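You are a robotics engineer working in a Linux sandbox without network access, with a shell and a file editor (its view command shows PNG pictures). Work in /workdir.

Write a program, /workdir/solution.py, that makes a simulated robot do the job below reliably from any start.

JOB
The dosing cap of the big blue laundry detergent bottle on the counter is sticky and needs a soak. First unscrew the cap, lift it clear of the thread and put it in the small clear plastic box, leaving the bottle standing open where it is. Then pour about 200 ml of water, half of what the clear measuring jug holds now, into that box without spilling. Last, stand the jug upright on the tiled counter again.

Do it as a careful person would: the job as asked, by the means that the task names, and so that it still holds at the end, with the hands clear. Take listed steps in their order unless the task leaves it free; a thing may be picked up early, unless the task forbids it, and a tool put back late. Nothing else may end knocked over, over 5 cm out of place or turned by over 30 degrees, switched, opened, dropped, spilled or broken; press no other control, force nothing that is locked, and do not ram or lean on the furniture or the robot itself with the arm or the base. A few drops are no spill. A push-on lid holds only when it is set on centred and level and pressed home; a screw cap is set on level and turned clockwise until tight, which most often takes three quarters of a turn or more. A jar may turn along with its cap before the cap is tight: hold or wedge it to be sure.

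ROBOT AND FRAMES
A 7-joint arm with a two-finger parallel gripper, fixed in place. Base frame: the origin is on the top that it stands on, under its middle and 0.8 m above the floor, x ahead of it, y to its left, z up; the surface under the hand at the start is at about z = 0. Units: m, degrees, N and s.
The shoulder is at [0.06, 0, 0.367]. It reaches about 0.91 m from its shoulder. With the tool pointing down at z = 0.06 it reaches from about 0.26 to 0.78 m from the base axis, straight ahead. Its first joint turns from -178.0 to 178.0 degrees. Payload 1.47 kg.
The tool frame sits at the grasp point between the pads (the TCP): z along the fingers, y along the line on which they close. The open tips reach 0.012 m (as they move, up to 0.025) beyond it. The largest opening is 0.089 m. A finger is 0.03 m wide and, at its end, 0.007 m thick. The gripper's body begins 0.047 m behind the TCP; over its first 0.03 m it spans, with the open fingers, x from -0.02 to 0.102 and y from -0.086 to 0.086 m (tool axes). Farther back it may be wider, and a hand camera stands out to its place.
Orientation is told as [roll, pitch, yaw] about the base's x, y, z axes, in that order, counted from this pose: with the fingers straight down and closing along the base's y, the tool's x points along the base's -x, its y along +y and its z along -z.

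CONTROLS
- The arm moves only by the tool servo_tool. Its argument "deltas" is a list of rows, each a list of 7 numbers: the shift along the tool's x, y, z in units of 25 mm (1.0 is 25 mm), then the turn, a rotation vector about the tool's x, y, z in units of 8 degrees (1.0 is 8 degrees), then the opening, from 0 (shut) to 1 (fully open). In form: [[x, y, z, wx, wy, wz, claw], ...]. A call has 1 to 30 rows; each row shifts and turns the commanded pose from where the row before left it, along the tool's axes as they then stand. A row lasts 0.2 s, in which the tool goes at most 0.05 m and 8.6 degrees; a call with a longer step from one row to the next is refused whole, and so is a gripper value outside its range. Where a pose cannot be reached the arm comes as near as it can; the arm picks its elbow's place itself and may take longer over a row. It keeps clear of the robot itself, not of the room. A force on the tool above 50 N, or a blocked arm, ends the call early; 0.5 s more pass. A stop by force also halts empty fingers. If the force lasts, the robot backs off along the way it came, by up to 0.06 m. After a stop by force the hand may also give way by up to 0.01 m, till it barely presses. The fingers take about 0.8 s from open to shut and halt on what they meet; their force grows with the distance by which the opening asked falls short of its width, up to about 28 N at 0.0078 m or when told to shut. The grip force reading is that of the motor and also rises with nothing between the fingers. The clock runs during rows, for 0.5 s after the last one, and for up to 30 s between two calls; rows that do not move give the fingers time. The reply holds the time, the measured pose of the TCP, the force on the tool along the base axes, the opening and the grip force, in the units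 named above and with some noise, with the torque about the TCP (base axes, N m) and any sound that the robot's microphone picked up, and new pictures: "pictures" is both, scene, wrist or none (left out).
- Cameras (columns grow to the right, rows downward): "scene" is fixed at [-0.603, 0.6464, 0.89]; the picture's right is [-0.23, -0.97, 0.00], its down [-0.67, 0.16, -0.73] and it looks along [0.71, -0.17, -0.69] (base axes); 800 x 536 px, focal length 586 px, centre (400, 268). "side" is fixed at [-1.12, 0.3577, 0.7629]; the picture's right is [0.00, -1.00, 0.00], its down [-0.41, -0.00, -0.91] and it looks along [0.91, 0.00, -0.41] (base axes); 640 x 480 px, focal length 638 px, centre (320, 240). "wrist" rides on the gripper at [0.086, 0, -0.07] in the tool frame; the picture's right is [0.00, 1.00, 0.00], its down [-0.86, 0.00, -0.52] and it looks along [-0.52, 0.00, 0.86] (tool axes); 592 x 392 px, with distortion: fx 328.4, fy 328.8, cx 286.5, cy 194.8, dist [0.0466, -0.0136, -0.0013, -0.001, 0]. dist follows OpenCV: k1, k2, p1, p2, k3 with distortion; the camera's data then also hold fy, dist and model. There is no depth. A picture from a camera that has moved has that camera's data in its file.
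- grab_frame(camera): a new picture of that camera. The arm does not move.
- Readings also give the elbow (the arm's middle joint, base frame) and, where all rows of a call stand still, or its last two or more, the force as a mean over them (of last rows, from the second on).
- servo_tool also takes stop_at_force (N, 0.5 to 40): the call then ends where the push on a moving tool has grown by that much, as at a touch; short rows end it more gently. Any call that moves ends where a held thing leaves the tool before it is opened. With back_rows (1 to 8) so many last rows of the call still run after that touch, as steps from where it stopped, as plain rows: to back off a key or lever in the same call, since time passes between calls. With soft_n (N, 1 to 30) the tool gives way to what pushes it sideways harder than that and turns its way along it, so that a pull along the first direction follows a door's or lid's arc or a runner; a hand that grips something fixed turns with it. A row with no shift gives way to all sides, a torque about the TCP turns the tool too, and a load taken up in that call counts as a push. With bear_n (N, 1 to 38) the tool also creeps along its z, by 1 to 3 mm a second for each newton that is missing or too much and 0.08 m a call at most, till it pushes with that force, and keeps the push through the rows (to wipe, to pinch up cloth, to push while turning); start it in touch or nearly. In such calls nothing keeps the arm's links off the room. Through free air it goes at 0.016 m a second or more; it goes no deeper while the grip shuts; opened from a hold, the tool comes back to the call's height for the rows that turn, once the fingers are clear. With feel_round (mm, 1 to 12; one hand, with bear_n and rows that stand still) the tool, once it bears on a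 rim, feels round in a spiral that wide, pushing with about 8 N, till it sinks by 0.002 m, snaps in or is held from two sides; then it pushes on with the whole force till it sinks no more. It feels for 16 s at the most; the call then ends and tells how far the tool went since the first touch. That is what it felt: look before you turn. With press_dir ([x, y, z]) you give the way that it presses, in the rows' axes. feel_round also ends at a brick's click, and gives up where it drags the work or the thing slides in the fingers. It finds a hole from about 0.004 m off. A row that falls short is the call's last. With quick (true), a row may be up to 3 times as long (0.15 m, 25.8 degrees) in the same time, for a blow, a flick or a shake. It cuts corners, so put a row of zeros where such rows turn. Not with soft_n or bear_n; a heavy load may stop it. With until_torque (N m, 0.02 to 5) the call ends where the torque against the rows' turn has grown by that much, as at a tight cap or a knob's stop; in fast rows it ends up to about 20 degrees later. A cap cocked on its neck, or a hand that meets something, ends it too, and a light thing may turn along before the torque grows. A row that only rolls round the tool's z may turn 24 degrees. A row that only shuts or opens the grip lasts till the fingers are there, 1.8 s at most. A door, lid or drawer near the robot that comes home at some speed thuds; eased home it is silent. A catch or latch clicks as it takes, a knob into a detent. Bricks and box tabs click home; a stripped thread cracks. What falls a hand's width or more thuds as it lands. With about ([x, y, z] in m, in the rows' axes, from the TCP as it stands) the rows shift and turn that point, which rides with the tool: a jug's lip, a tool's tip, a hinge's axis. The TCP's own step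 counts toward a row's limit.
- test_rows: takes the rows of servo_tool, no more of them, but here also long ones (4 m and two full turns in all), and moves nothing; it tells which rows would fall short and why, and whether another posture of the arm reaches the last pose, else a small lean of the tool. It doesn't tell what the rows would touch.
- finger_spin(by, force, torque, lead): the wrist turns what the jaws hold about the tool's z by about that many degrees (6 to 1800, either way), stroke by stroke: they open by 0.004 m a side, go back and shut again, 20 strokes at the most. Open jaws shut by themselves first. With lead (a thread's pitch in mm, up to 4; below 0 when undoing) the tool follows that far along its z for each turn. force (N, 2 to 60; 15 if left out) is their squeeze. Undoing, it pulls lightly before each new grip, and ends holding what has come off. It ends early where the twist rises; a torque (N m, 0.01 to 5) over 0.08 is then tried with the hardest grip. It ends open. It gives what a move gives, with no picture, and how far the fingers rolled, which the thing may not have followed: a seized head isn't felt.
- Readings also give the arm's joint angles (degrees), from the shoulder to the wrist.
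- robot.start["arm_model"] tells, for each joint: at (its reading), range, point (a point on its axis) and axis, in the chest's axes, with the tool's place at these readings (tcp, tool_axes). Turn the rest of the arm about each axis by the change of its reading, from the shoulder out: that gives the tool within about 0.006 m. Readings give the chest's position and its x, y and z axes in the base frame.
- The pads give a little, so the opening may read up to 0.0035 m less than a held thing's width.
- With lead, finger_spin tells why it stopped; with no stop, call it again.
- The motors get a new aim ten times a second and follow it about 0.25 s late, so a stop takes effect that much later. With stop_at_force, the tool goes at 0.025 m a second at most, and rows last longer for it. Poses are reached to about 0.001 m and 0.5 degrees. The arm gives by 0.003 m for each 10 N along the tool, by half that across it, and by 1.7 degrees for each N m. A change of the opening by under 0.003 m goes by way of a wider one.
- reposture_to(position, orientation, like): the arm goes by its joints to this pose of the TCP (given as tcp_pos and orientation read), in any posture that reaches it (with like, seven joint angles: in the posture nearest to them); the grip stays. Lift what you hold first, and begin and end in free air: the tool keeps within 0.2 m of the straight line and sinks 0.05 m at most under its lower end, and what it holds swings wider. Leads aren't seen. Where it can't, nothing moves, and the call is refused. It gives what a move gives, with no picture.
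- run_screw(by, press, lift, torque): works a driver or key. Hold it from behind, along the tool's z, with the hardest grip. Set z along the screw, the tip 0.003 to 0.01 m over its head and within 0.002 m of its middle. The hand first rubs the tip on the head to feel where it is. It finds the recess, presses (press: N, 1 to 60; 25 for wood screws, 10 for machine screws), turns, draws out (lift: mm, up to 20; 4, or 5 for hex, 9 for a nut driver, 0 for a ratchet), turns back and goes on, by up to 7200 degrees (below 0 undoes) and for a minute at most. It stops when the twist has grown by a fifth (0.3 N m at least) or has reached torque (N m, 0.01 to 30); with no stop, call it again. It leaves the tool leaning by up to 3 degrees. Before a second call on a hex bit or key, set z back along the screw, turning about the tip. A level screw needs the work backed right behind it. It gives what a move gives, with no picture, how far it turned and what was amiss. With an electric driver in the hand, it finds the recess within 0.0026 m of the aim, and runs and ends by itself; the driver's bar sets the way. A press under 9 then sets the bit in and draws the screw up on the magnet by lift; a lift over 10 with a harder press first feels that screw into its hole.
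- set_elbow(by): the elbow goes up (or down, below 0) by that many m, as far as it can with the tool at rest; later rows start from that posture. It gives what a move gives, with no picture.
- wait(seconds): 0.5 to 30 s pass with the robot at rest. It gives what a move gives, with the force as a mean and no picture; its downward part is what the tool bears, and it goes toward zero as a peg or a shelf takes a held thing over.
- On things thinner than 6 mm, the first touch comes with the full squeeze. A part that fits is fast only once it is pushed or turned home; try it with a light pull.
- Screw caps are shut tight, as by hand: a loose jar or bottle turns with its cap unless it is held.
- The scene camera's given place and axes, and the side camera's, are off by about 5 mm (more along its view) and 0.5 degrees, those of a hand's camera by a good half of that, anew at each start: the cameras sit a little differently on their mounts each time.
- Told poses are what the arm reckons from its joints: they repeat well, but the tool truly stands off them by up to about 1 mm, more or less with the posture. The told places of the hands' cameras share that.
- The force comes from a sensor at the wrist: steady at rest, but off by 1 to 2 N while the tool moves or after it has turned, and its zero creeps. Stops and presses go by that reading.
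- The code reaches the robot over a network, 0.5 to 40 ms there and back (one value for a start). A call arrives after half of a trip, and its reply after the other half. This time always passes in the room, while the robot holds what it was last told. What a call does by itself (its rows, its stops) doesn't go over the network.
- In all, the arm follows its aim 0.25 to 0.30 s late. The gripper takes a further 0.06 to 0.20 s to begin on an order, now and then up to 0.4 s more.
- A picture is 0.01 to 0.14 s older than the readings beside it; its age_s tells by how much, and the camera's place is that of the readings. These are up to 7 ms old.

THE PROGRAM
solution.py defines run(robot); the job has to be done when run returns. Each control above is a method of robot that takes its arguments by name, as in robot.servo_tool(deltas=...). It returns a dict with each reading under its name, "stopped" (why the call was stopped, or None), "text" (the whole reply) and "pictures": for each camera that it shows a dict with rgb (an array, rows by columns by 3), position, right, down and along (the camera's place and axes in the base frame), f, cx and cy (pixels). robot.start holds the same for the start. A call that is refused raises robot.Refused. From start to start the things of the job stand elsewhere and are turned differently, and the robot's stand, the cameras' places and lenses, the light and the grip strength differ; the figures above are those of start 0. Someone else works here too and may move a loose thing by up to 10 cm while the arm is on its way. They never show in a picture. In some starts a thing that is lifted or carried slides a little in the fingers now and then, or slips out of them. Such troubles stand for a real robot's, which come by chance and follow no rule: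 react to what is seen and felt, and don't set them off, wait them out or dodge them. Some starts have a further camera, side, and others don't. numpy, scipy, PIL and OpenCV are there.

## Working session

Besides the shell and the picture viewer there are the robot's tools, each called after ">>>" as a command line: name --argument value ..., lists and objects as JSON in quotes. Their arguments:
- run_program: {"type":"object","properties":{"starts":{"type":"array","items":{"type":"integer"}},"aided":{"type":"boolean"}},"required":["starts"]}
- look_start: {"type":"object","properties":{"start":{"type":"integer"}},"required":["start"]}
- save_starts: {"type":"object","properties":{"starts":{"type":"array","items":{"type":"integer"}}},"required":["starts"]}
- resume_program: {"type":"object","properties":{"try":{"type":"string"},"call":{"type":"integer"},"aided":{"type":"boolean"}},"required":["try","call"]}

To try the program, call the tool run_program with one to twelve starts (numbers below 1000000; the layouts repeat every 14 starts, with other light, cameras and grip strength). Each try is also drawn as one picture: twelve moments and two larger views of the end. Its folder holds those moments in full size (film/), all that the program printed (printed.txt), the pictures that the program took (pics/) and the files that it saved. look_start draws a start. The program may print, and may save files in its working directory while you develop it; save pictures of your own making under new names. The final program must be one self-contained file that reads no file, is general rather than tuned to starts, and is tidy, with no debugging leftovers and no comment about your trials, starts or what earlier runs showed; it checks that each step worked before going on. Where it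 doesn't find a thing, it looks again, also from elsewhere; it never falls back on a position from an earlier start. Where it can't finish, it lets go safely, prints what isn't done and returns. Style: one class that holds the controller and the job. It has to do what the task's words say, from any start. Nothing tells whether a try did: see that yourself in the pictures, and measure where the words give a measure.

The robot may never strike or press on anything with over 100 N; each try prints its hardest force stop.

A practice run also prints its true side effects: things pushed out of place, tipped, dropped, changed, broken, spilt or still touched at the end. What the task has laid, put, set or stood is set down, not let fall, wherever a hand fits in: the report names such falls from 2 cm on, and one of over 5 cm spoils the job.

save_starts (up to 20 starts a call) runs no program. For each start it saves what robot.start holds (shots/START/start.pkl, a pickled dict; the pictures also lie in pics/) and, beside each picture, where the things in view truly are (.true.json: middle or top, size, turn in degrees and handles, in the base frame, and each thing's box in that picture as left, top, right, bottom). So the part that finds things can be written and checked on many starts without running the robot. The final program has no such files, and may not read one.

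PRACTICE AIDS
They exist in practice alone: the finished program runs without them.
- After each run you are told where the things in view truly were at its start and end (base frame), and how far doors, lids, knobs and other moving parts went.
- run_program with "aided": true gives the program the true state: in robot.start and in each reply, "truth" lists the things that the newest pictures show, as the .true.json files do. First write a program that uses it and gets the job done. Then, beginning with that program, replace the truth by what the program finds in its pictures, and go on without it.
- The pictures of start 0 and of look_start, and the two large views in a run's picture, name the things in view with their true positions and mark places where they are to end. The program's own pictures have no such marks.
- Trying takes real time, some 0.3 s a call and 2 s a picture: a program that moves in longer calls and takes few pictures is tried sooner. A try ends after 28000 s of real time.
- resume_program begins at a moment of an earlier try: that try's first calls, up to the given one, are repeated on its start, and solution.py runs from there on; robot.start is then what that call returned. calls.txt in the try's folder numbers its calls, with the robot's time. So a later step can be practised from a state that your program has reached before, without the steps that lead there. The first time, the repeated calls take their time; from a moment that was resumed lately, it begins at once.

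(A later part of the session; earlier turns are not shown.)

>>> run_program --starts '[600,601,602,603,604,605,606,607,608,609,610,611]'

```text
start 600: the program ran to its end; ended at 207 s after 100 calls; force stops 0; side effects: none; picture: runs/046_start600/film.png
truly, at the start (base frame, m): laundry detergent middle [0.497, 0.038, 0.142], turned -171.0 degrees; lid middle [0.497, 0.038, 0.267], turned -171.0 degrees; clear plastic box middle [0.313, 0.347, 0.03], turned 12.0 degrees; measuring jug middle [0.461, 0.173, 0.073], turned 1.0 degrees; tiled counter top [0.65, 0.29, 0.0], turned 0.0 degrees; spray head middle [0.017, 0.469, 0.305], turned to 0.0 degrees (shut -25.0, open 30.0); tap gooseneck middle [0.006, 0.566, 0.404], turned to 0.0 degrees (shut -20.0, open 15.0); tap spout middle [-0.005, 0.66, 0.303], turned to 0.0 degrees (shut -70.0, open 70.0); tap lever middle [0.027, 0.66, 0.212], turned to 0.0 degrees (shut 0.0, open 90.0); bottle cap middle [0.483, 0.642, 0.319], turned -35.0 degrees; green basin middle [0.275, 0.551, 0.04], turned 0.0 degrees; bottle cap middle [0.524, 0.554, 0.229], turned -50.0 degrees
truly, at the end (base frame, m): laundry detergent middle [0.496, 0.035, 0.142], turned -165.0 degrees; lid middle [0.314, 0.365, 0.028], turned 173.0 degrees; clear plastic box middle [0.314, 0.348, 0.03], turned 12.0 degrees; measuring jug middle [0.461, 0.172, 0.073], turned 3.0 degrees; tiled counter top [0.65, 0.29, 0.0], turned 0.0 degrees; bottle cap middle [0.524, 0.554, 0.229], turned -50.0 degrees; clear lid middle [0.309, 0.346, 0.002], turned 12.0 degrees
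truly, parts that move: spray head turns from -25 (shut) to 30 (open) degrees: 0 at the start, 0 to 0 on the way, 0 at the end; tap gooseneck turns from -20 (shut) to 15 (open) degrees: 0 at the start, 0 to 0 on the way, 0 at the end; tap spout turns from -70 (shut) to 70 (open) degrees: 0 at the start, 0 to 0 on the way, 0 at the end; tap lever turns from 0 (shut) to 90 (open) degrees: 0 at the start, 0 to 0 on the way, 0 at the end; right insole heel turns from -75 (shut) to 75 (open) degrees: 0 at the start, 0 to 0 on the way, 0 at the end; right insole toe turns from -75 (shut) to 75 (open) degrees: -0 at the start, -0 to -0 on the way, -0 at the end
Done: the cap soaks in about 203 ml and the jug stands again.

start 601: the program ran to its end; ended at 208 s after 102 calls; force stops 0; side effects: none; picture: runs/046_start601/film.png
truly, at the start (base frame, m): laundry detergent middle [0.439, 0.032, 0.142], turned -21.0 degrees; lid middle [0.439, 0.032, 0.267], turned -21.0 degrees; clear plastic box middle [0.313, 0.347, 0.03], turned 12.0 degrees; measuring jug middle [0.723, 0.04, 0.073], turned -21.0 degrees; tiled counter top [0.65, 0.29, 0.0], turned 0.0 degrees; spray head middle [0.017, 0.469, 0.305], turned to 0.0 degrees (shut -25.0, open 30.0); tap gooseneck middle [0.006, 0.566, 0.404], turned to 0.0 degrees (shut -20.0, open 15.0); bottle cap middle [0.483, 0.642, 0.319], turned -35.0 degrees; tap spout middle [-0.005, 0.66, 0.303], turned to 0.0 degrees (shut -70.0, open 70.0); bottle cap middle [0.524, 0.554, 0.229], turned -50.0 degrees; tap lever middle [0.027, 0.66, 0.212], turned to 0.0 degrees (shut 0.0, open 90.0)
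truly, at the end (base frame, m): laundry detergent middle [0.437, 0.031, 0.142], turned -11.0 degrees; lid middle [0.313, 0.365, 0.028], turned -40.0 degrees; clear plastic box middle [0.314, 0.347, 0.03], turned 12.0 degrees; measuring jug middle [0.724, 0.039, 0.073], turned -24.0 degrees; tiled counter top [0.65, 0.29, 0.0], turned 0.0 degrees; right insole heel middle [0.719, 0.181, 0.003], turned to 0.0 degrees (shut -75.0, open 75.0)
truly, parts that move: spray head turns from -25 (shut) to 30 (open) degrees: 0 at the start, 0 to 0 on the way, 0 at the end; tap gooseneck turns from -20 (shut) to 15 (open) degrees: 0 at the start, 0 to 0 on the way, 0 at the end; tap spout turns from -70 (shut) to 70 (open) degrees: 0 at the start, 0 to 0 on the way, 0 at the end; tap lever turns from 0 (shut) to 90 (open) degrees: 0 at the start, 0 to 0 on the way, 0 at the end; right insole heel turns from -75 (shut) to 75 (open) degrees: 0 at the start, 0 to 0 on the way, 0 at the end; right insole toe turns from -75 (shut) to 75 (open) degrees: -0 at the start, -0 to -0 on the way, -0 at the end
Done: the cap soaks in about 202 ml and the jug stands again.

start 602: the program ran to its end; ended at 214 s after 112 calls; force stops 0; side effects: none; picture: runs/046_start602/film.png
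truly, at the start (base frame, m): laundry detergent middle [0.08, 0.755, 0.142], turned 124.0 degrees; lid middle [0.08, 0.755, 0.267], turned 124.0 degrees; clear plastic box middle [0.297, 0.586, 0.03], turned -78.0 degrees; measuring jug middle [0.169, 0.389, 0.073], turned -78.0 degrees; tiled counter top [0.24, 0.25, 0.0], turned -90.0 degrees; bottle cap middle [0.504, 0.376, 0.229], turned -140.0 degrees; bottle cap middle [0.592, 0.417, 0.319], turned -125.0 degrees; shoe soap bottle middle [0.504, 0.376, 0.117], turned -140.0 degrees; big water bottle middle [0.592, 0.417, 0.162], turned -125.0 degrees; tile cleaner bottle trigger middle [0.447, -0.056, 0.225], turned to -0.0 degrees (shut 0.0, open 20.0); soft white brush middle [0.432, 0.322, 0.018], turned -122.0 degrees; yellow-green cloth middle [0.436, 0.142, 0.007], its own corners [[0.369, 0.24, 0.001], [0.358, 0.05, 0.001], [0.503, 0.047, 0.001], [0.507, 0.239, 0.005]], 70% lying open; stiff black brush middle [0.59, 0.175, 0.021], turned -87.0 degrees; right insole toe middle [0.334, 0.193, 0.002], turned to -0.0 degrees (shut -75.0, open 75.0); toothbrush middle [0.544, 0.155, 0.01], turned 91.0 degrees; toothbrush middle [0.526, 0.155, 0.01], turned -88.0 degrees
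truly, at the end (base frame, m): laundry detergent middle [0.08, 0.755, 0.142], turned 124.0 degrees; lid middle [0.314, 0.593, 0.028], turned 95.0 degrees; clear plastic box middle [0.298, 0.588, 0.03], turned -78.0 degrees; measuring jug middle [0.169, 0.387, 0.073], turned -79.0 degrees; tiled counter top [0.24, 0.25, 0.0], turned -90.0 degrees; bottle cap middle [0.504, 0.376, 0.229], turned -140.0 degrees; bottle cap middle [0.592, 0.417, 0.319], turned -125.0 degrees; right insole heel middle [0.131, 0.181, 0.003], turned to 0.0 degrees (shut -75.0, open 75.0); right insole middle [0.237, 0.186, 0.005], turned 2.0 degrees
truly, parts that move: tile cleaner bottle trigger turns from 0 (shut) to 20 (open) degrees: -0 at the start, -0 to -0 on the way, -0 at the end; right insole toe turns from -75 (shut) to 75 (open) degrees: -0 at the start, -0 to -0 on the way, -0 at the end; spray head turns from -25 (shut) to 30 (open) degrees: 0 at the start, 0 to 0 on the way, 0 at the end; tap gooseneck turns from -20 (shut) to 15 (open) degrees: 0 at the start, 0 to 0 on the way, 0 at the end; tap lever turns from 0 (shut) to 90 (open) degrees: 0 at the start, 0 to 0 on the way, 0 at the end; right insole heel turns from -75 (shut) to 75 (open) degrees: 0 at the start, 0 to 0 on the way, 0 at the end
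Done: the cap soaks in about 193 ml and the jug stands again.

start 603: the program ran to its end; ended at 213 s after 106 calls; force stops 0; side effects: none; picture: runs/046_start603/film.png
truly, at the start (base frame, m): laundry detergent middle [0.669, 0.053, 0.142], turned 139.0 degrees; lid middle [0.669, 0.053, 0.267], turned 139.0 degrees; clear plastic box middle [0.436, -0.297, 0.03], turned -168.0 degrees; measuring jug middle [0.209, -0.229, 0.073], turned 30.0 degrees; tiled counter top [0.1, -0.24, 0.0], turned 180.0 degrees
truly, at the end (base frame, m): laundry detergent middle [0.666, 0.05, 0.142], turned 145.0 degrees; lid middle [0.441, -0.314, 0.028], turned 117.0 degrees; clear plastic box middle [0.437, -0.298, 0.03], turned -168.0 degrees; measuring jug middle [0.209, -0.229, 0.073], turned 30.0 degrees; tiled counter top [0.1, -0.24, 0.0], turned 180.0 degrees; bottle cap middle [0.226, -0.504, 0.229], turned 130.0 degrees; bottle cap middle [0.267, -0.592, 0.319], turned 145.0 degrees; shoe soap bottle middle [0.226, -0.504, 0.117], turned 130.0 degrees
truly, parts that move: spray head turns from -25 (shut) to 30 (open) degrees: 0 at the start, 0 to 0 on the way, 0 at the end; tap gooseneck turns from -20 (shut) to 15 (open) degrees: 0 at the start, 0 to 0 on the way, 0 at the end; tap lever turns from 0 (shut) to 90 (open) degrees: 0 at the start, 0 to 0 on the way, 0 at the end; right insole toe turns from -75 (shut) to 75 (open) degrees: -0 at the start, -0 to -0 on the way, -0 at the end; right insole heel turns from -75 (shut) to 75 (open) degrees: 0 at the start, 0 to 0 on the way, 0 at the end
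Done: the cap soaks in about 195 ml and the jug stands again.

start 604: the program ran to its end; ended at 241 s after 123 calls; force stops 0; side effects: none; picture: runs/046_start604/film.png
truly, at the start (base frame, m): laundry detergent middle [0.008, 0.861, 0.142], turned 26.0 degrees; lid middle [0.008, 0.861, 0.267], turned 26.0 degrees; clear plastic box middle [0.347, 0.587, 0.03], turned -78.0 degrees; measuring jug middle [0.121, 0.406, 0.073], turned -1.0 degrees; tiled counter top [0.29, 0.25, 0.0], turned -90.0 degrees; bottle cap middle [0.554, 0.376, 0.229], turned -140.0 degrees; bottle cap middle [0.642, 0.417, 0.319], turned -125.0 degrees; shoe soap bottle middle [0.554, 0.376, 0.117], turned -140.0 degrees; big water bottle middle [0.642, 0.417, 0.162], turned -125.0 degrees; soft white brush middle [0.482, 0.322, 0.018], turned -122.0 degrees
truly, at the end (base frame, m): laundry detergent middle [0.007, 0.862, 0.142], turned 32.0 degrees; lid middle [0.37, 0.578, 0.028], turned -1.0 degrees; clear plastic box middle [0.348, 0.587, 0.03], turned -78.0 degrees; measuring jug middle [0.118, 0.4, 0.073], turned -7.0 degrees; tiled counter top [0.29, 0.25, 0.0], turned -90.0 degrees
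truly, parts that move: spray head turns from -25 (shut) to 30 (open) degrees: 0 at the start, 0 to 0 on the way, 0 at the end; tap gooseneck turns from -20 (shut) to 15 (open) degrees: 0 at the start, 0 to 0 on the way, 0 at the end; left insole heel turns from -75 (shut) to 75 (open) degrees: -2.6 at the start, -2.6 to -2.6 on the way, -2.6 at the end; right insole toe turns from -75 (shut) to 75 (open) degrees: -0 at the start, -0 to -0 on the way, -0 at the end; tap lever turns from 0 (shut) to 90 (open) degrees: 0 at the start, 0 to 0 on the way, 0 at the end; right insole heel turns from -75 (shut) to 75 (open) degrees: 0 at the start, 0 to 0 on the way, 0 at the end
Done: the cap soaks in about 195 ml and the jug stands again.

start 605: the program ran to its end; ended at 207 s after 100 calls; force stops 0; side effects: none; picture: runs/046_start605/film.png
truly, at the start (base frame, m): laundry detergent middle [0.259, 0.137, 0.142], turned 141.0 degrees; lid middle [0.259, 0.137, 0.267], turned 141.0 degrees; clear plastic box middle [0.313, 0.347, 0.03], turned 12.0 degrees; measuring jug middle [0.628, 0.082, 0.073], turned -87.0 degrees; tiled counter top [0.65, 0.29, 0.0], turned 0.0 degrees; bottle cap middle [0.524, 0.554, 0.229], turned -50.0 degrees; bottle cap middle [0.483, 0.642, 0.319], turned -35.0 degrees
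truly, at the end (base frame, m): laundry detergent middle [0.257, 0.134, 0.142], turned 146.0 degrees; lid middle [0.31, 0.365, 0.028], turned 96.0 degrees; clear plastic box middle [0.314, 0.347, 0.03], turned 12.0 degrees; measuring jug middle [0.63, 0.08, 0.073], turned -85.0 degrees; tiled counter top [0.65, 0.29, 0.0], turned 0.0 degrees; right insole heel middle [0.719, 0.181, 0.003], turned to 0.0 degrees (shut -75.0, open 75.0)
truly, parts that move: spray head turns from -25 (shut) to 30 (open) degrees: 0 at the start, 0 to 0 on the way, 0 at the end; tap gooseneck turns from -20 (shut) to 15 (open) degrees: 0 at the start, 0 to 0 on the way, 0 at the end; tap spout turns from -70 (shut) to 70 (open) degrees: 0 at the start, 0 to 0 on the way, 0 at the end; tap lever turns from 0 (shut) to 90 (open) degrees: 0 at the start, 0 to 0 on the way, 0 at the end; right insole toe turns from -75 (shut) to 75 (open) degrees: -0 at the start, -0 to -0 on the way, -0 at the end; right insole heel turns from -75 (shut) to 75 (open) degrees: 0 at the start, 0 to 0 on the way, 0 at the end
Done: the cap soaks in about 201 ml and the jug stands again.

start 606: the program ran to its end; ended at 221 s after 107 calls; force stops 0; side effects: none; picture: runs/046_start606/film.png
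truly, at the start (base frame, m): laundry detergent middle [0.363, 0.414, 0.142], turned -22.0 degrees; lid middle [0.363, 0.414, 0.267], turned -22.0 degrees; clear plastic box middle [0.66, 0.169, 0.03], turned -123.0 degrees; measuring jug middle [0.24, 0.227, 0.073], turned -117.0 degrees; tiled counter top [0.382, -0.028, 0.0], turned -135.0 degrees; bottle cap middle [0.658, -0.126, 0.229], turned 175.0 degrees; bottle cap middle [0.749, -0.159, 0.319], turned -170.0 degrees
truly, at the end (base frame, m): laundry detergent middle [0.364, 0.414, 0.142], turned -21.0 degrees; lid middle [0.677, 0.159, 0.028], turned -40.0 degrees; clear plastic box middle [0.661, 0.169, 0.03], turned -123.0 degrees; measuring jug middle [0.241, 0.226, 0.073], turned -116.0 degrees; tiled counter top [0.382, -0.028, 0.0], turned -135.0 degrees; right insole heel middle [0.256, 0.0, 0.003], turned to 0.0 degrees (shut -75.0, open 75.0)
truly, parts that move: right insole toe turns from -75 (shut) to 75 (open) degrees: -0 at the start, -0 to -0 on the way, -0 at the end; right insole heel turns from -75 (shut) to 75 (open) degrees: 0 at the start, 0 to 0 on the way, 0 at the end
Done: the cap soaks in about 205 ml and the jug stands again.

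start 607: the program ran to its end; ended at 260 s after 115 calls; force stops 0; side effects: none; picture: runs/046_start607/film.png
truly, at the start (base frame, m): laundry detergent middle [0.133, 0.345, 0.142], turned 59.0 degrees; lid middle [0.133, 0.345, 0.267], turned 59.0 degrees; clear plastic box middle [0.347, 0.186, 0.03], turned -78.0 degrees; measuring jug middle [0.089, -0.228, 0.073], turned 108.0 degrees; tiled counter top [0.29, -0.15, 0.0], turned -90.0 degrees; spray switch middle [0.449, 0.487, 0.325], turned to -0.0 degrees (shut 0.0, open 22.0); spray head middle [0.469, 0.483, 0.305], turned to 0.0 degrees (shut -25.0, open 30.0); tap gooseneck middle [0.567, 0.494, 0.404], turned to 0.0 degrees (shut -20.0, open 15.0)
truly, at the end (base frame, m): laundry detergent middle [0.134, 0.345, 0.142], turned 61.0 degrees; lid middle [0.37, 0.193, 0.028], turned -118.0 degrees; clear plastic box middle [0.35, 0.187, 0.03], turned -78.0 degrees; measuring jug middle [0.089, -0.236, 0.073], turned 109.0 degrees; tiled counter top [0.29, -0.15, 0.0], turned -90.0 degrees; right insole heel middle [0.181, -0.219, 0.003], turned to 0.0 degrees (shut -75.0, open 75.0); shoelace middle [0.233, -0.341, 0.002]
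truly, parts that move: spray switch turns from 0 (shut) to 22 (open) degrees: -0 at the start, -0 to -0 on the way, -0 at the end; spray head turns from -25 (shut) to 30 (open) degrees: 0 at the start, 0 to 0 on the way, 0 at the end; tap gooseneck turns from -20 (shut) to 15 (open) degrees: 0 at the start, 0 to 0 on the way, 0 at the end; tap spout turns from -70 (shut) to 70 (open) degrees: 0 at the start, 0 to 0 on the way, 0 at the end; tap lever turns from 0 (shut) to 90 (open) degrees: 0 at the start, 0 to 0 on the way, 0 at the end; right insole toe turns from -75 (shut) to 75 (open) degrees: -0 at the start, -0 to -0 on the way, -0 at the end; tile cleaner bottle trigger turns from 0 (shut) to 20 (open) degrees: -0 at the start, -0 to -0 on the way, -0 at the end; right insole heel turns from -75 (shut) to 75 (open) degrees: 0 at the start, 0 to 0 on the way, 0 at the end
Done: the cap soaks in about 207 ml and the jug stands again.

start 608: the program ran to its end; ended at 219 s after 103 calls; force stops 0; side effects: none; picture: runs/046_start608/film.png
truly, at the start (base frame, m): laundry detergent middle [0.012, -0.219, 0.142], turned 144.0 degrees; lid middle [0.012, -0.219, 0.267], turned 144.0 degrees; clear plastic box middle [0.347, -0.313, 0.03], turned -78.0 degrees; measuring jug middle [0.036, -0.62, 0.073], turned 32.0 degrees; tiled counter top [0.29, -0.65, 0.0], turned -90.0 degrees; spray switch middle [0.449, -0.013, 0.325], turned to -0.0 degrees (shut 0.0, open 22.0); spray head middle [0.469, -0.017, 0.305], turned to 0.0 degrees (shut -25.0, open 30.0); tap gooseneck middle [0.566, -0.006, 0.404], turned to 0.0 degrees (shut -20.0, open 15.0); tap spout middle [0.66, 0.005, 0.303], turned to 0.0 degrees (shut -70.0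, open 70.0); tap lever middle [0.66, -0.027, 0.212], turned to 0.0 degrees (shut 0.0, open 90.0); bottle cap middle [0.642, -0.483, 0.319], turned -125.0 degrees
truly, at the end (base frame, m): laundry detergent middle [0.013, -0.218, 0.142], turned 149.0 degrees; lid middle [0.367, -0.308, 0.028], turned 153.0 degrees; clear plastic box middle [0.348, -0.314, 0.03], turned -78.0 degrees; measuring jug middle [0.036, -0.621, 0.073], turned 31.0 degrees; tiled counter top [0.29, -0.65, 0.0], turned -90.0 degrees; right insole heel middle [0.181, -0.719, 0.003], turned to 0.0 degrees (shut -75.0, open 75.0)
truly, parts that move: spray switch turns from 0 (shut) to 22 (open) degrees: -0 at the start, -0 to -0 on the way, -0 at the end; spray head turns from -25 (shut) to 30 (open) degrees: 0 at the start, 0 to 0 on the way, 0 at the end; tap gooseneck turns from -20 (shut) to 15 (open) degrees: 0 at the start, 0 to 0 on the way, 0 at the end; tap spout turns from -70 (shut) to 70 (open) degrees: 0 at the start, 0 to 0 on the way, 0 at the end; tap lever turns from 0 (shut) to 90 (open) degrees: 0 at the start, 0 to 0 on the way, 0 at the end; right insole toe turns from -75 (shut) to 75 (open) degrees: -0 at the start, -0 to -0 on the way, -0 at the end; right insole heel turns from -75 (shut) to 75 (open) degrees: 0 at the start, 0 to 0 on the way, 0 at the end
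Done: the cap soaks in about 200 ml and the jug stands again.

start 609: the program ran to its end; ended at 225 s after 107 calls; force stops 0; side effects: none; picture: runs/046_start609/film.png
truly, at the start (base frame, m): laundry detergent middle [-0.002, 0.526, 0.142], turned 64.0 degrees; lid middle [-0.002, 0.526, 0.267], turned 64.0 degrees; clear plastic box middle [0.347, 0.286, 0.03], turned -78.0 degrees; measuring jug middle [0.269, 0.113, 0.073], turned -11.0 degrees; tiled counter top [0.29, -0.05, 0.0], turned -90.0 degrees
truly, at the end (base frame, m): laundry detergent middle [-0.003, 0.526, 0.142], turned 66.0 degrees; lid middle [0.366, 0.291, 0.028], turned 49.0 degrees; clear plastic box middle [0.348, 0.287, 0.03], turned -78.0 degrees; measuring jug middle [0.271, 0.115, 0.073], turned -9.0 degrees; tiled counter top [0.29, -0.05, 0.0], turned -90.0 degrees; bottle cap middle [0.554, 0.076, 0.229], turned -140.0 degrees; bottle cap middle [0.642, 0.117, 0.319], turned -125.0 degrees; clear lid middle [0.346, 0.291, 0.002], turned -78.0 degrees; shoe soap bottle middle [0.554, 0.076, 0.117], turned -140.0 degrees
truly, parts that move: spray switch turns from 0 (shut) to 22 (open) degrees: -0 at the start, -0 to -0 on the way, -0 at the end; spray head turns from -25 (shut) to 30 (open) degrees: 0 at the start, 0 to 0 on the way, 0 at the end; tap gooseneck turns from -20 (shut) to 15 (open) degrees: 0 at the start, 0 to 0 on the way, 0 at the end; tap spout turns from -70 (shut) to 70 (open) degrees: 0 at the start, 0 to 0 on the way, 0 at the end; tap lever turns from 0 (shut) to 90 (open) degrees: 0 at the start, 0 to 0 on the way, 0 at the end; right insole toe turns from -75 (shut) to 75 (open) degrees: -0 at the start, -0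 to -0 on the way, -0 at the end; right insole heel turns from -75 (shut) to 75 (open) degrees: 0 at the start, 0 to 0 on the way, 0 at the end
Done: the cap soaks in about 203 ml and the jug stands again.

start 610: the program ran to its end; ended at 222 s after 105 calls; force stops 0; side effects: none; picture: runs/046_start610/film.png
truly, at the start (base frame, m): laundry detergent middle [0.315, 0.147, 0.142], turned 125.0 degrees; lid middle [0.315, 0.147, 0.267], turned 124.0 degrees; clear plastic box middle [0.313, 0.347, 0.03], turned 12.0 degrees; measuring jug middle [0.692, 0.031, 0.073], turned -95.0 degrees; tiled counter top [0.65, 0.29, 0.0], turned 0.0 degrees; spray head middle [0.017, 0.469, 0.305], turned to 0.0 degrees (shut -25.0, open 30.0); tap gooseneck middle [0.006, 0.566, 0.404], turned to 0.0 degrees (shut -20.0, open 15.0); tap spout middle [-0.005, 0.66, 0.303], turned to 0.0 degrees (shut -70.0, open 70.0); tap lever middle [0.027, 0.66, 0.212], turned to 0.0 degrees (shut 0.0, open 90.0)
truly, at the end (base frame, m): laundry detergent middle [0.315, 0.147, 0.142], turned 125.0 degrees; lid middle [0.31, 0.366, 0.028], turned 85.0 degrees; clear plastic box middle [0.314, 0.348, 0.03], turned 12.0 degrees; measuring jug middle [0.692, 0.032, 0.073], turned -98.0 degrees; tiled counter top [0.65, 0.29, 0.0], turned 0.0 degrees; right insole heel middle [0.719, 0.181, 0.003], turned to 0.0 degrees (shut -75.0, open 75.0)
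truly, parts that move: spray head turns from -25 (shut) to 30 (open) degrees: 0 at the start, 0 to 0 on the way, 0 at the end; tap gooseneck turns from -20 (shut) to 15 (open) degrees: 0 at the start, 0 to 0 on the way, 0 at the end; tap spout turns from -70 (shut) to 70 (open) degrees: 0 at the start, 0 to 0 on the way, 0 at the end; tap lever turns from 0 (shut) to 90 (open) degrees: 0 at the start, 0 to 0 on the way, 0 at the end; right insole toe turns from -75 (shut) to 75 (open) degrees: -0 at the start, -0 to -0 on the way, -0 at the end; right insole heel turns from -75 (shut) to 75 (open) degrees: 0 at the start, 0 to 0 on the way, 0 at the end
Done: the cap soaks in about 206 ml and the jug stands again.

start 611: the program ran to its end; ended at 196 s after 99 calls; force stops 0; side effects: none; picture: runs/046_start611/film.png
truly, at the start (base frame, m): laundry detergent middle [0.379, 0.057, 0.142], turned 95.0 degrees; lid middle [0.379, 0.057, 0.267], turned 95.0 degrees; clear plastic box middle [0.313, 0.347, 0.03], turned 12.0 degrees; measuring jug middle [0.538, 0.245, 0.073], turned -72.0 degrees; tiled counter top [0.65, 0.29, 0.0], turned 0.0 degrees; bottle cap middle [0.524, 0.554, 0.229], turned -50.0 degrees; bottle cap middle [0.483, 0.642, 0.319], turned -35.0 degrees; shoe soap bottle middle [0.524, 0.554, 0.117], turned -50.0 degrees
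truly, at the end (base frame, m): laundry detergent middle [0.377, 0.058, 0.142], turned 102.0 degrees; lid middle [0.31, 0.365, 0.028], turned 71.0 degrees; clear plastic box middle [0.314, 0.348, 0.03], turned 12.0 degrees; measuring jug middle [0.538, 0.246, 0.073], turned -70.0 degrees; tiled counter top [0.65, 0.29, 0.0], turned 0.0 degrees; bottle cap middle [0.524, 0.554, 0.229], turned -50.0 degrees; bottle cap middle [0.483, 0.642, 0.319], turned -35.0 degrees; shoe soap bottle middle [0.524, 0.554, 0.117], turned -50.0 degrees
truly, parts that move: spray head turns from -25 (shut) to 30 (open) degrees: 0 at the start, 0 to 0 on the way, 0 at the end; tap gooseneck turns from -20 (shut) to 15 (open) degrees: 0 at the start, 0 to 0 on the way, 0 at the end; tap spout turns from -70 (shut) to 70 (open) degrees: 0 at the start, 0 to 0 on the way, 0 at the end; tap lever turns from 0 (shut) to 90 (open) degrees: 0 at the start, 0 to 0 on the way, 0 at the end; right insole toe turns from -75 (shut) to 75 (open) degrees: -0 at the start, -0 to -0 on the way, -0 at the end; right insole heel turns from -75 (shut) to 75 (open) degrees: 0 at the start, 0 to 0 on the way, 0 at the end
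Done: the cap soaks in about 196 ml and the jug stands again.
```

```bash
cd /workdir; python3 - <<'E'
from PIL import Image, ImageDraw
for part,rng in enumerate((range(600,606),range(606,612))):
    o=Image.new('RGB',(1920,900))
    for i,n in enumerate(rng):
        im=Image.open(f'runs/046_start{n}/film.png').convert('RGB'); w,h=im.size
        c=im.crop((0,600,w,h)).resize((960,300)); ImageDraw.Draw(c).text((20,4),str(n),fill=(255,0,0))
        o.paste(c,((i%2)*960,(i//2)*300))
    o.save(f'dev/ends046_{part}.png')
E
cmp solution.py runs/046_start600/solution.py && echo same
```

```text
same
```

View /workdir/dev/ends046_0.png

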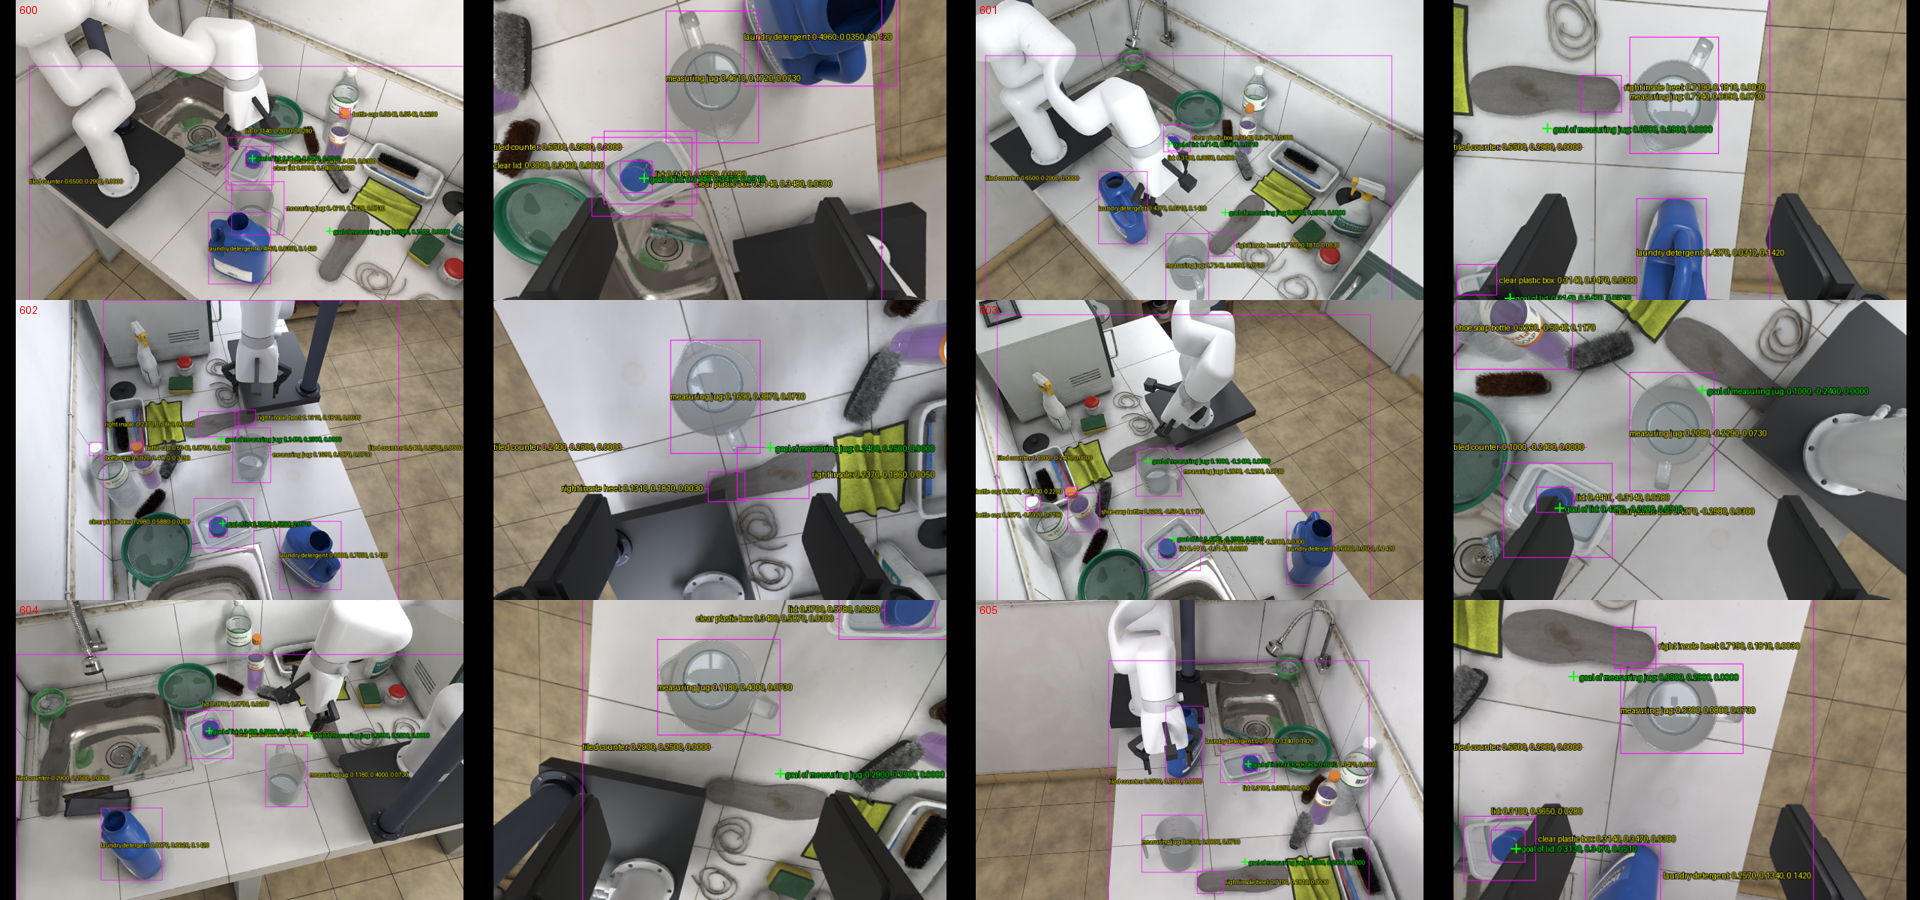

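View /workdir/dev/ends046_1.png

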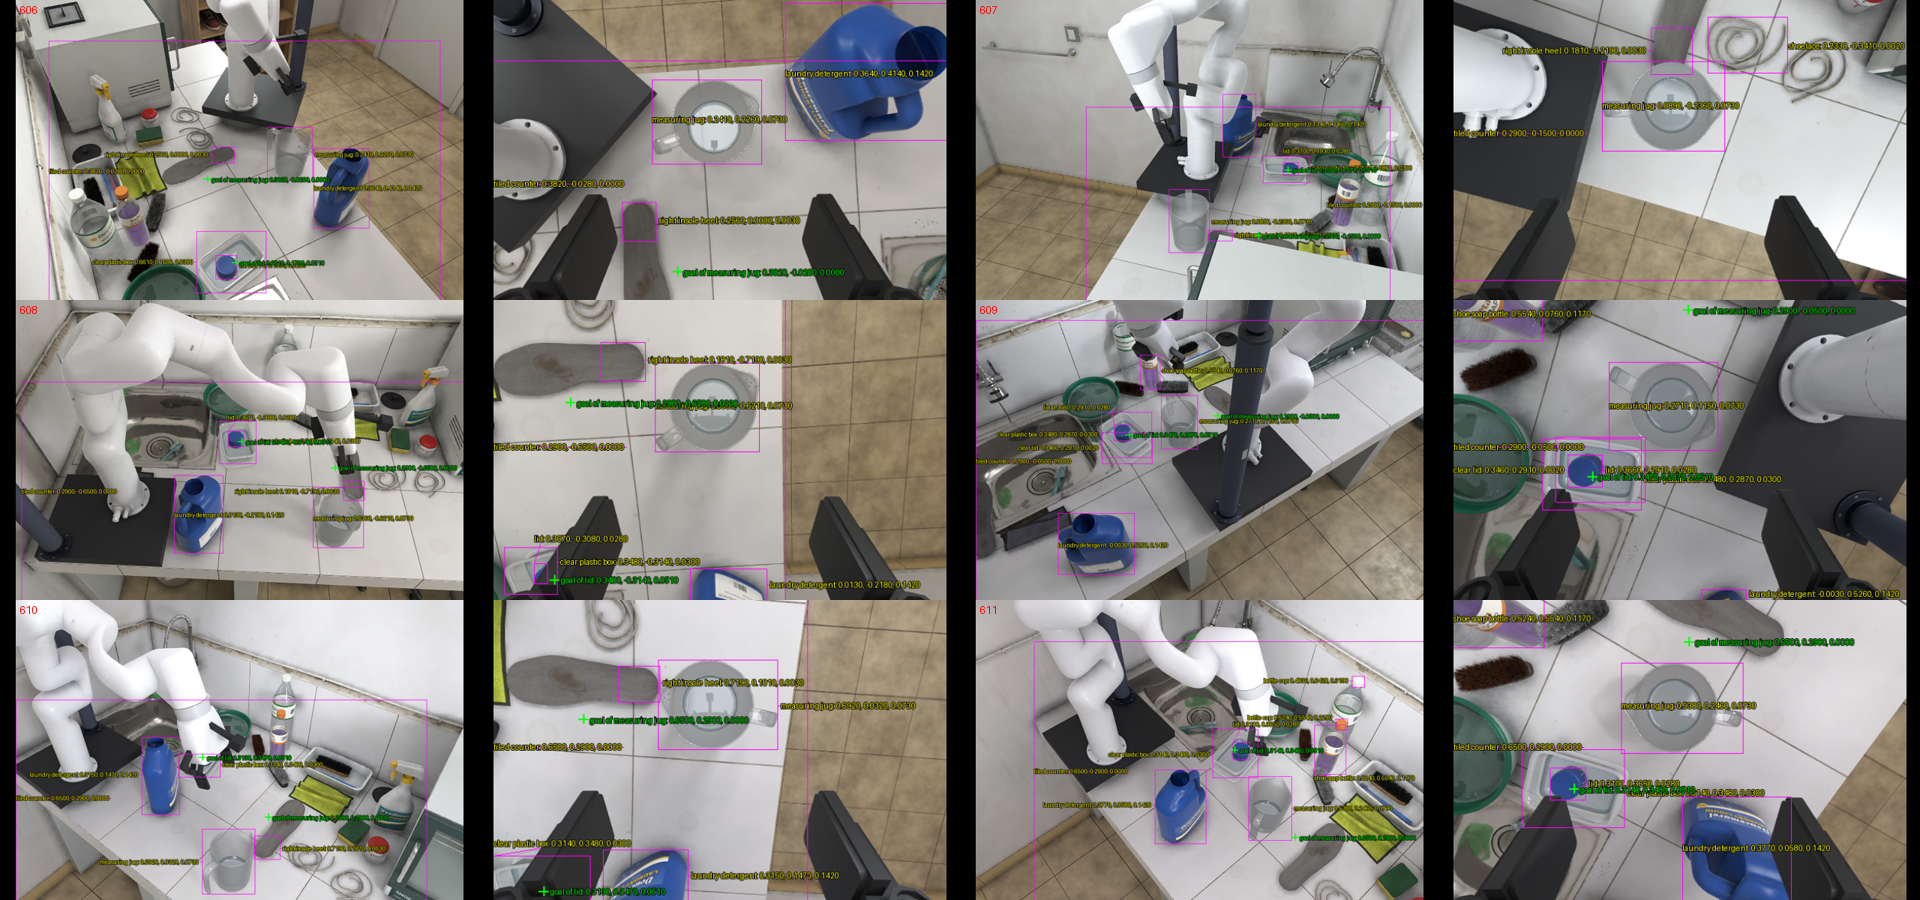

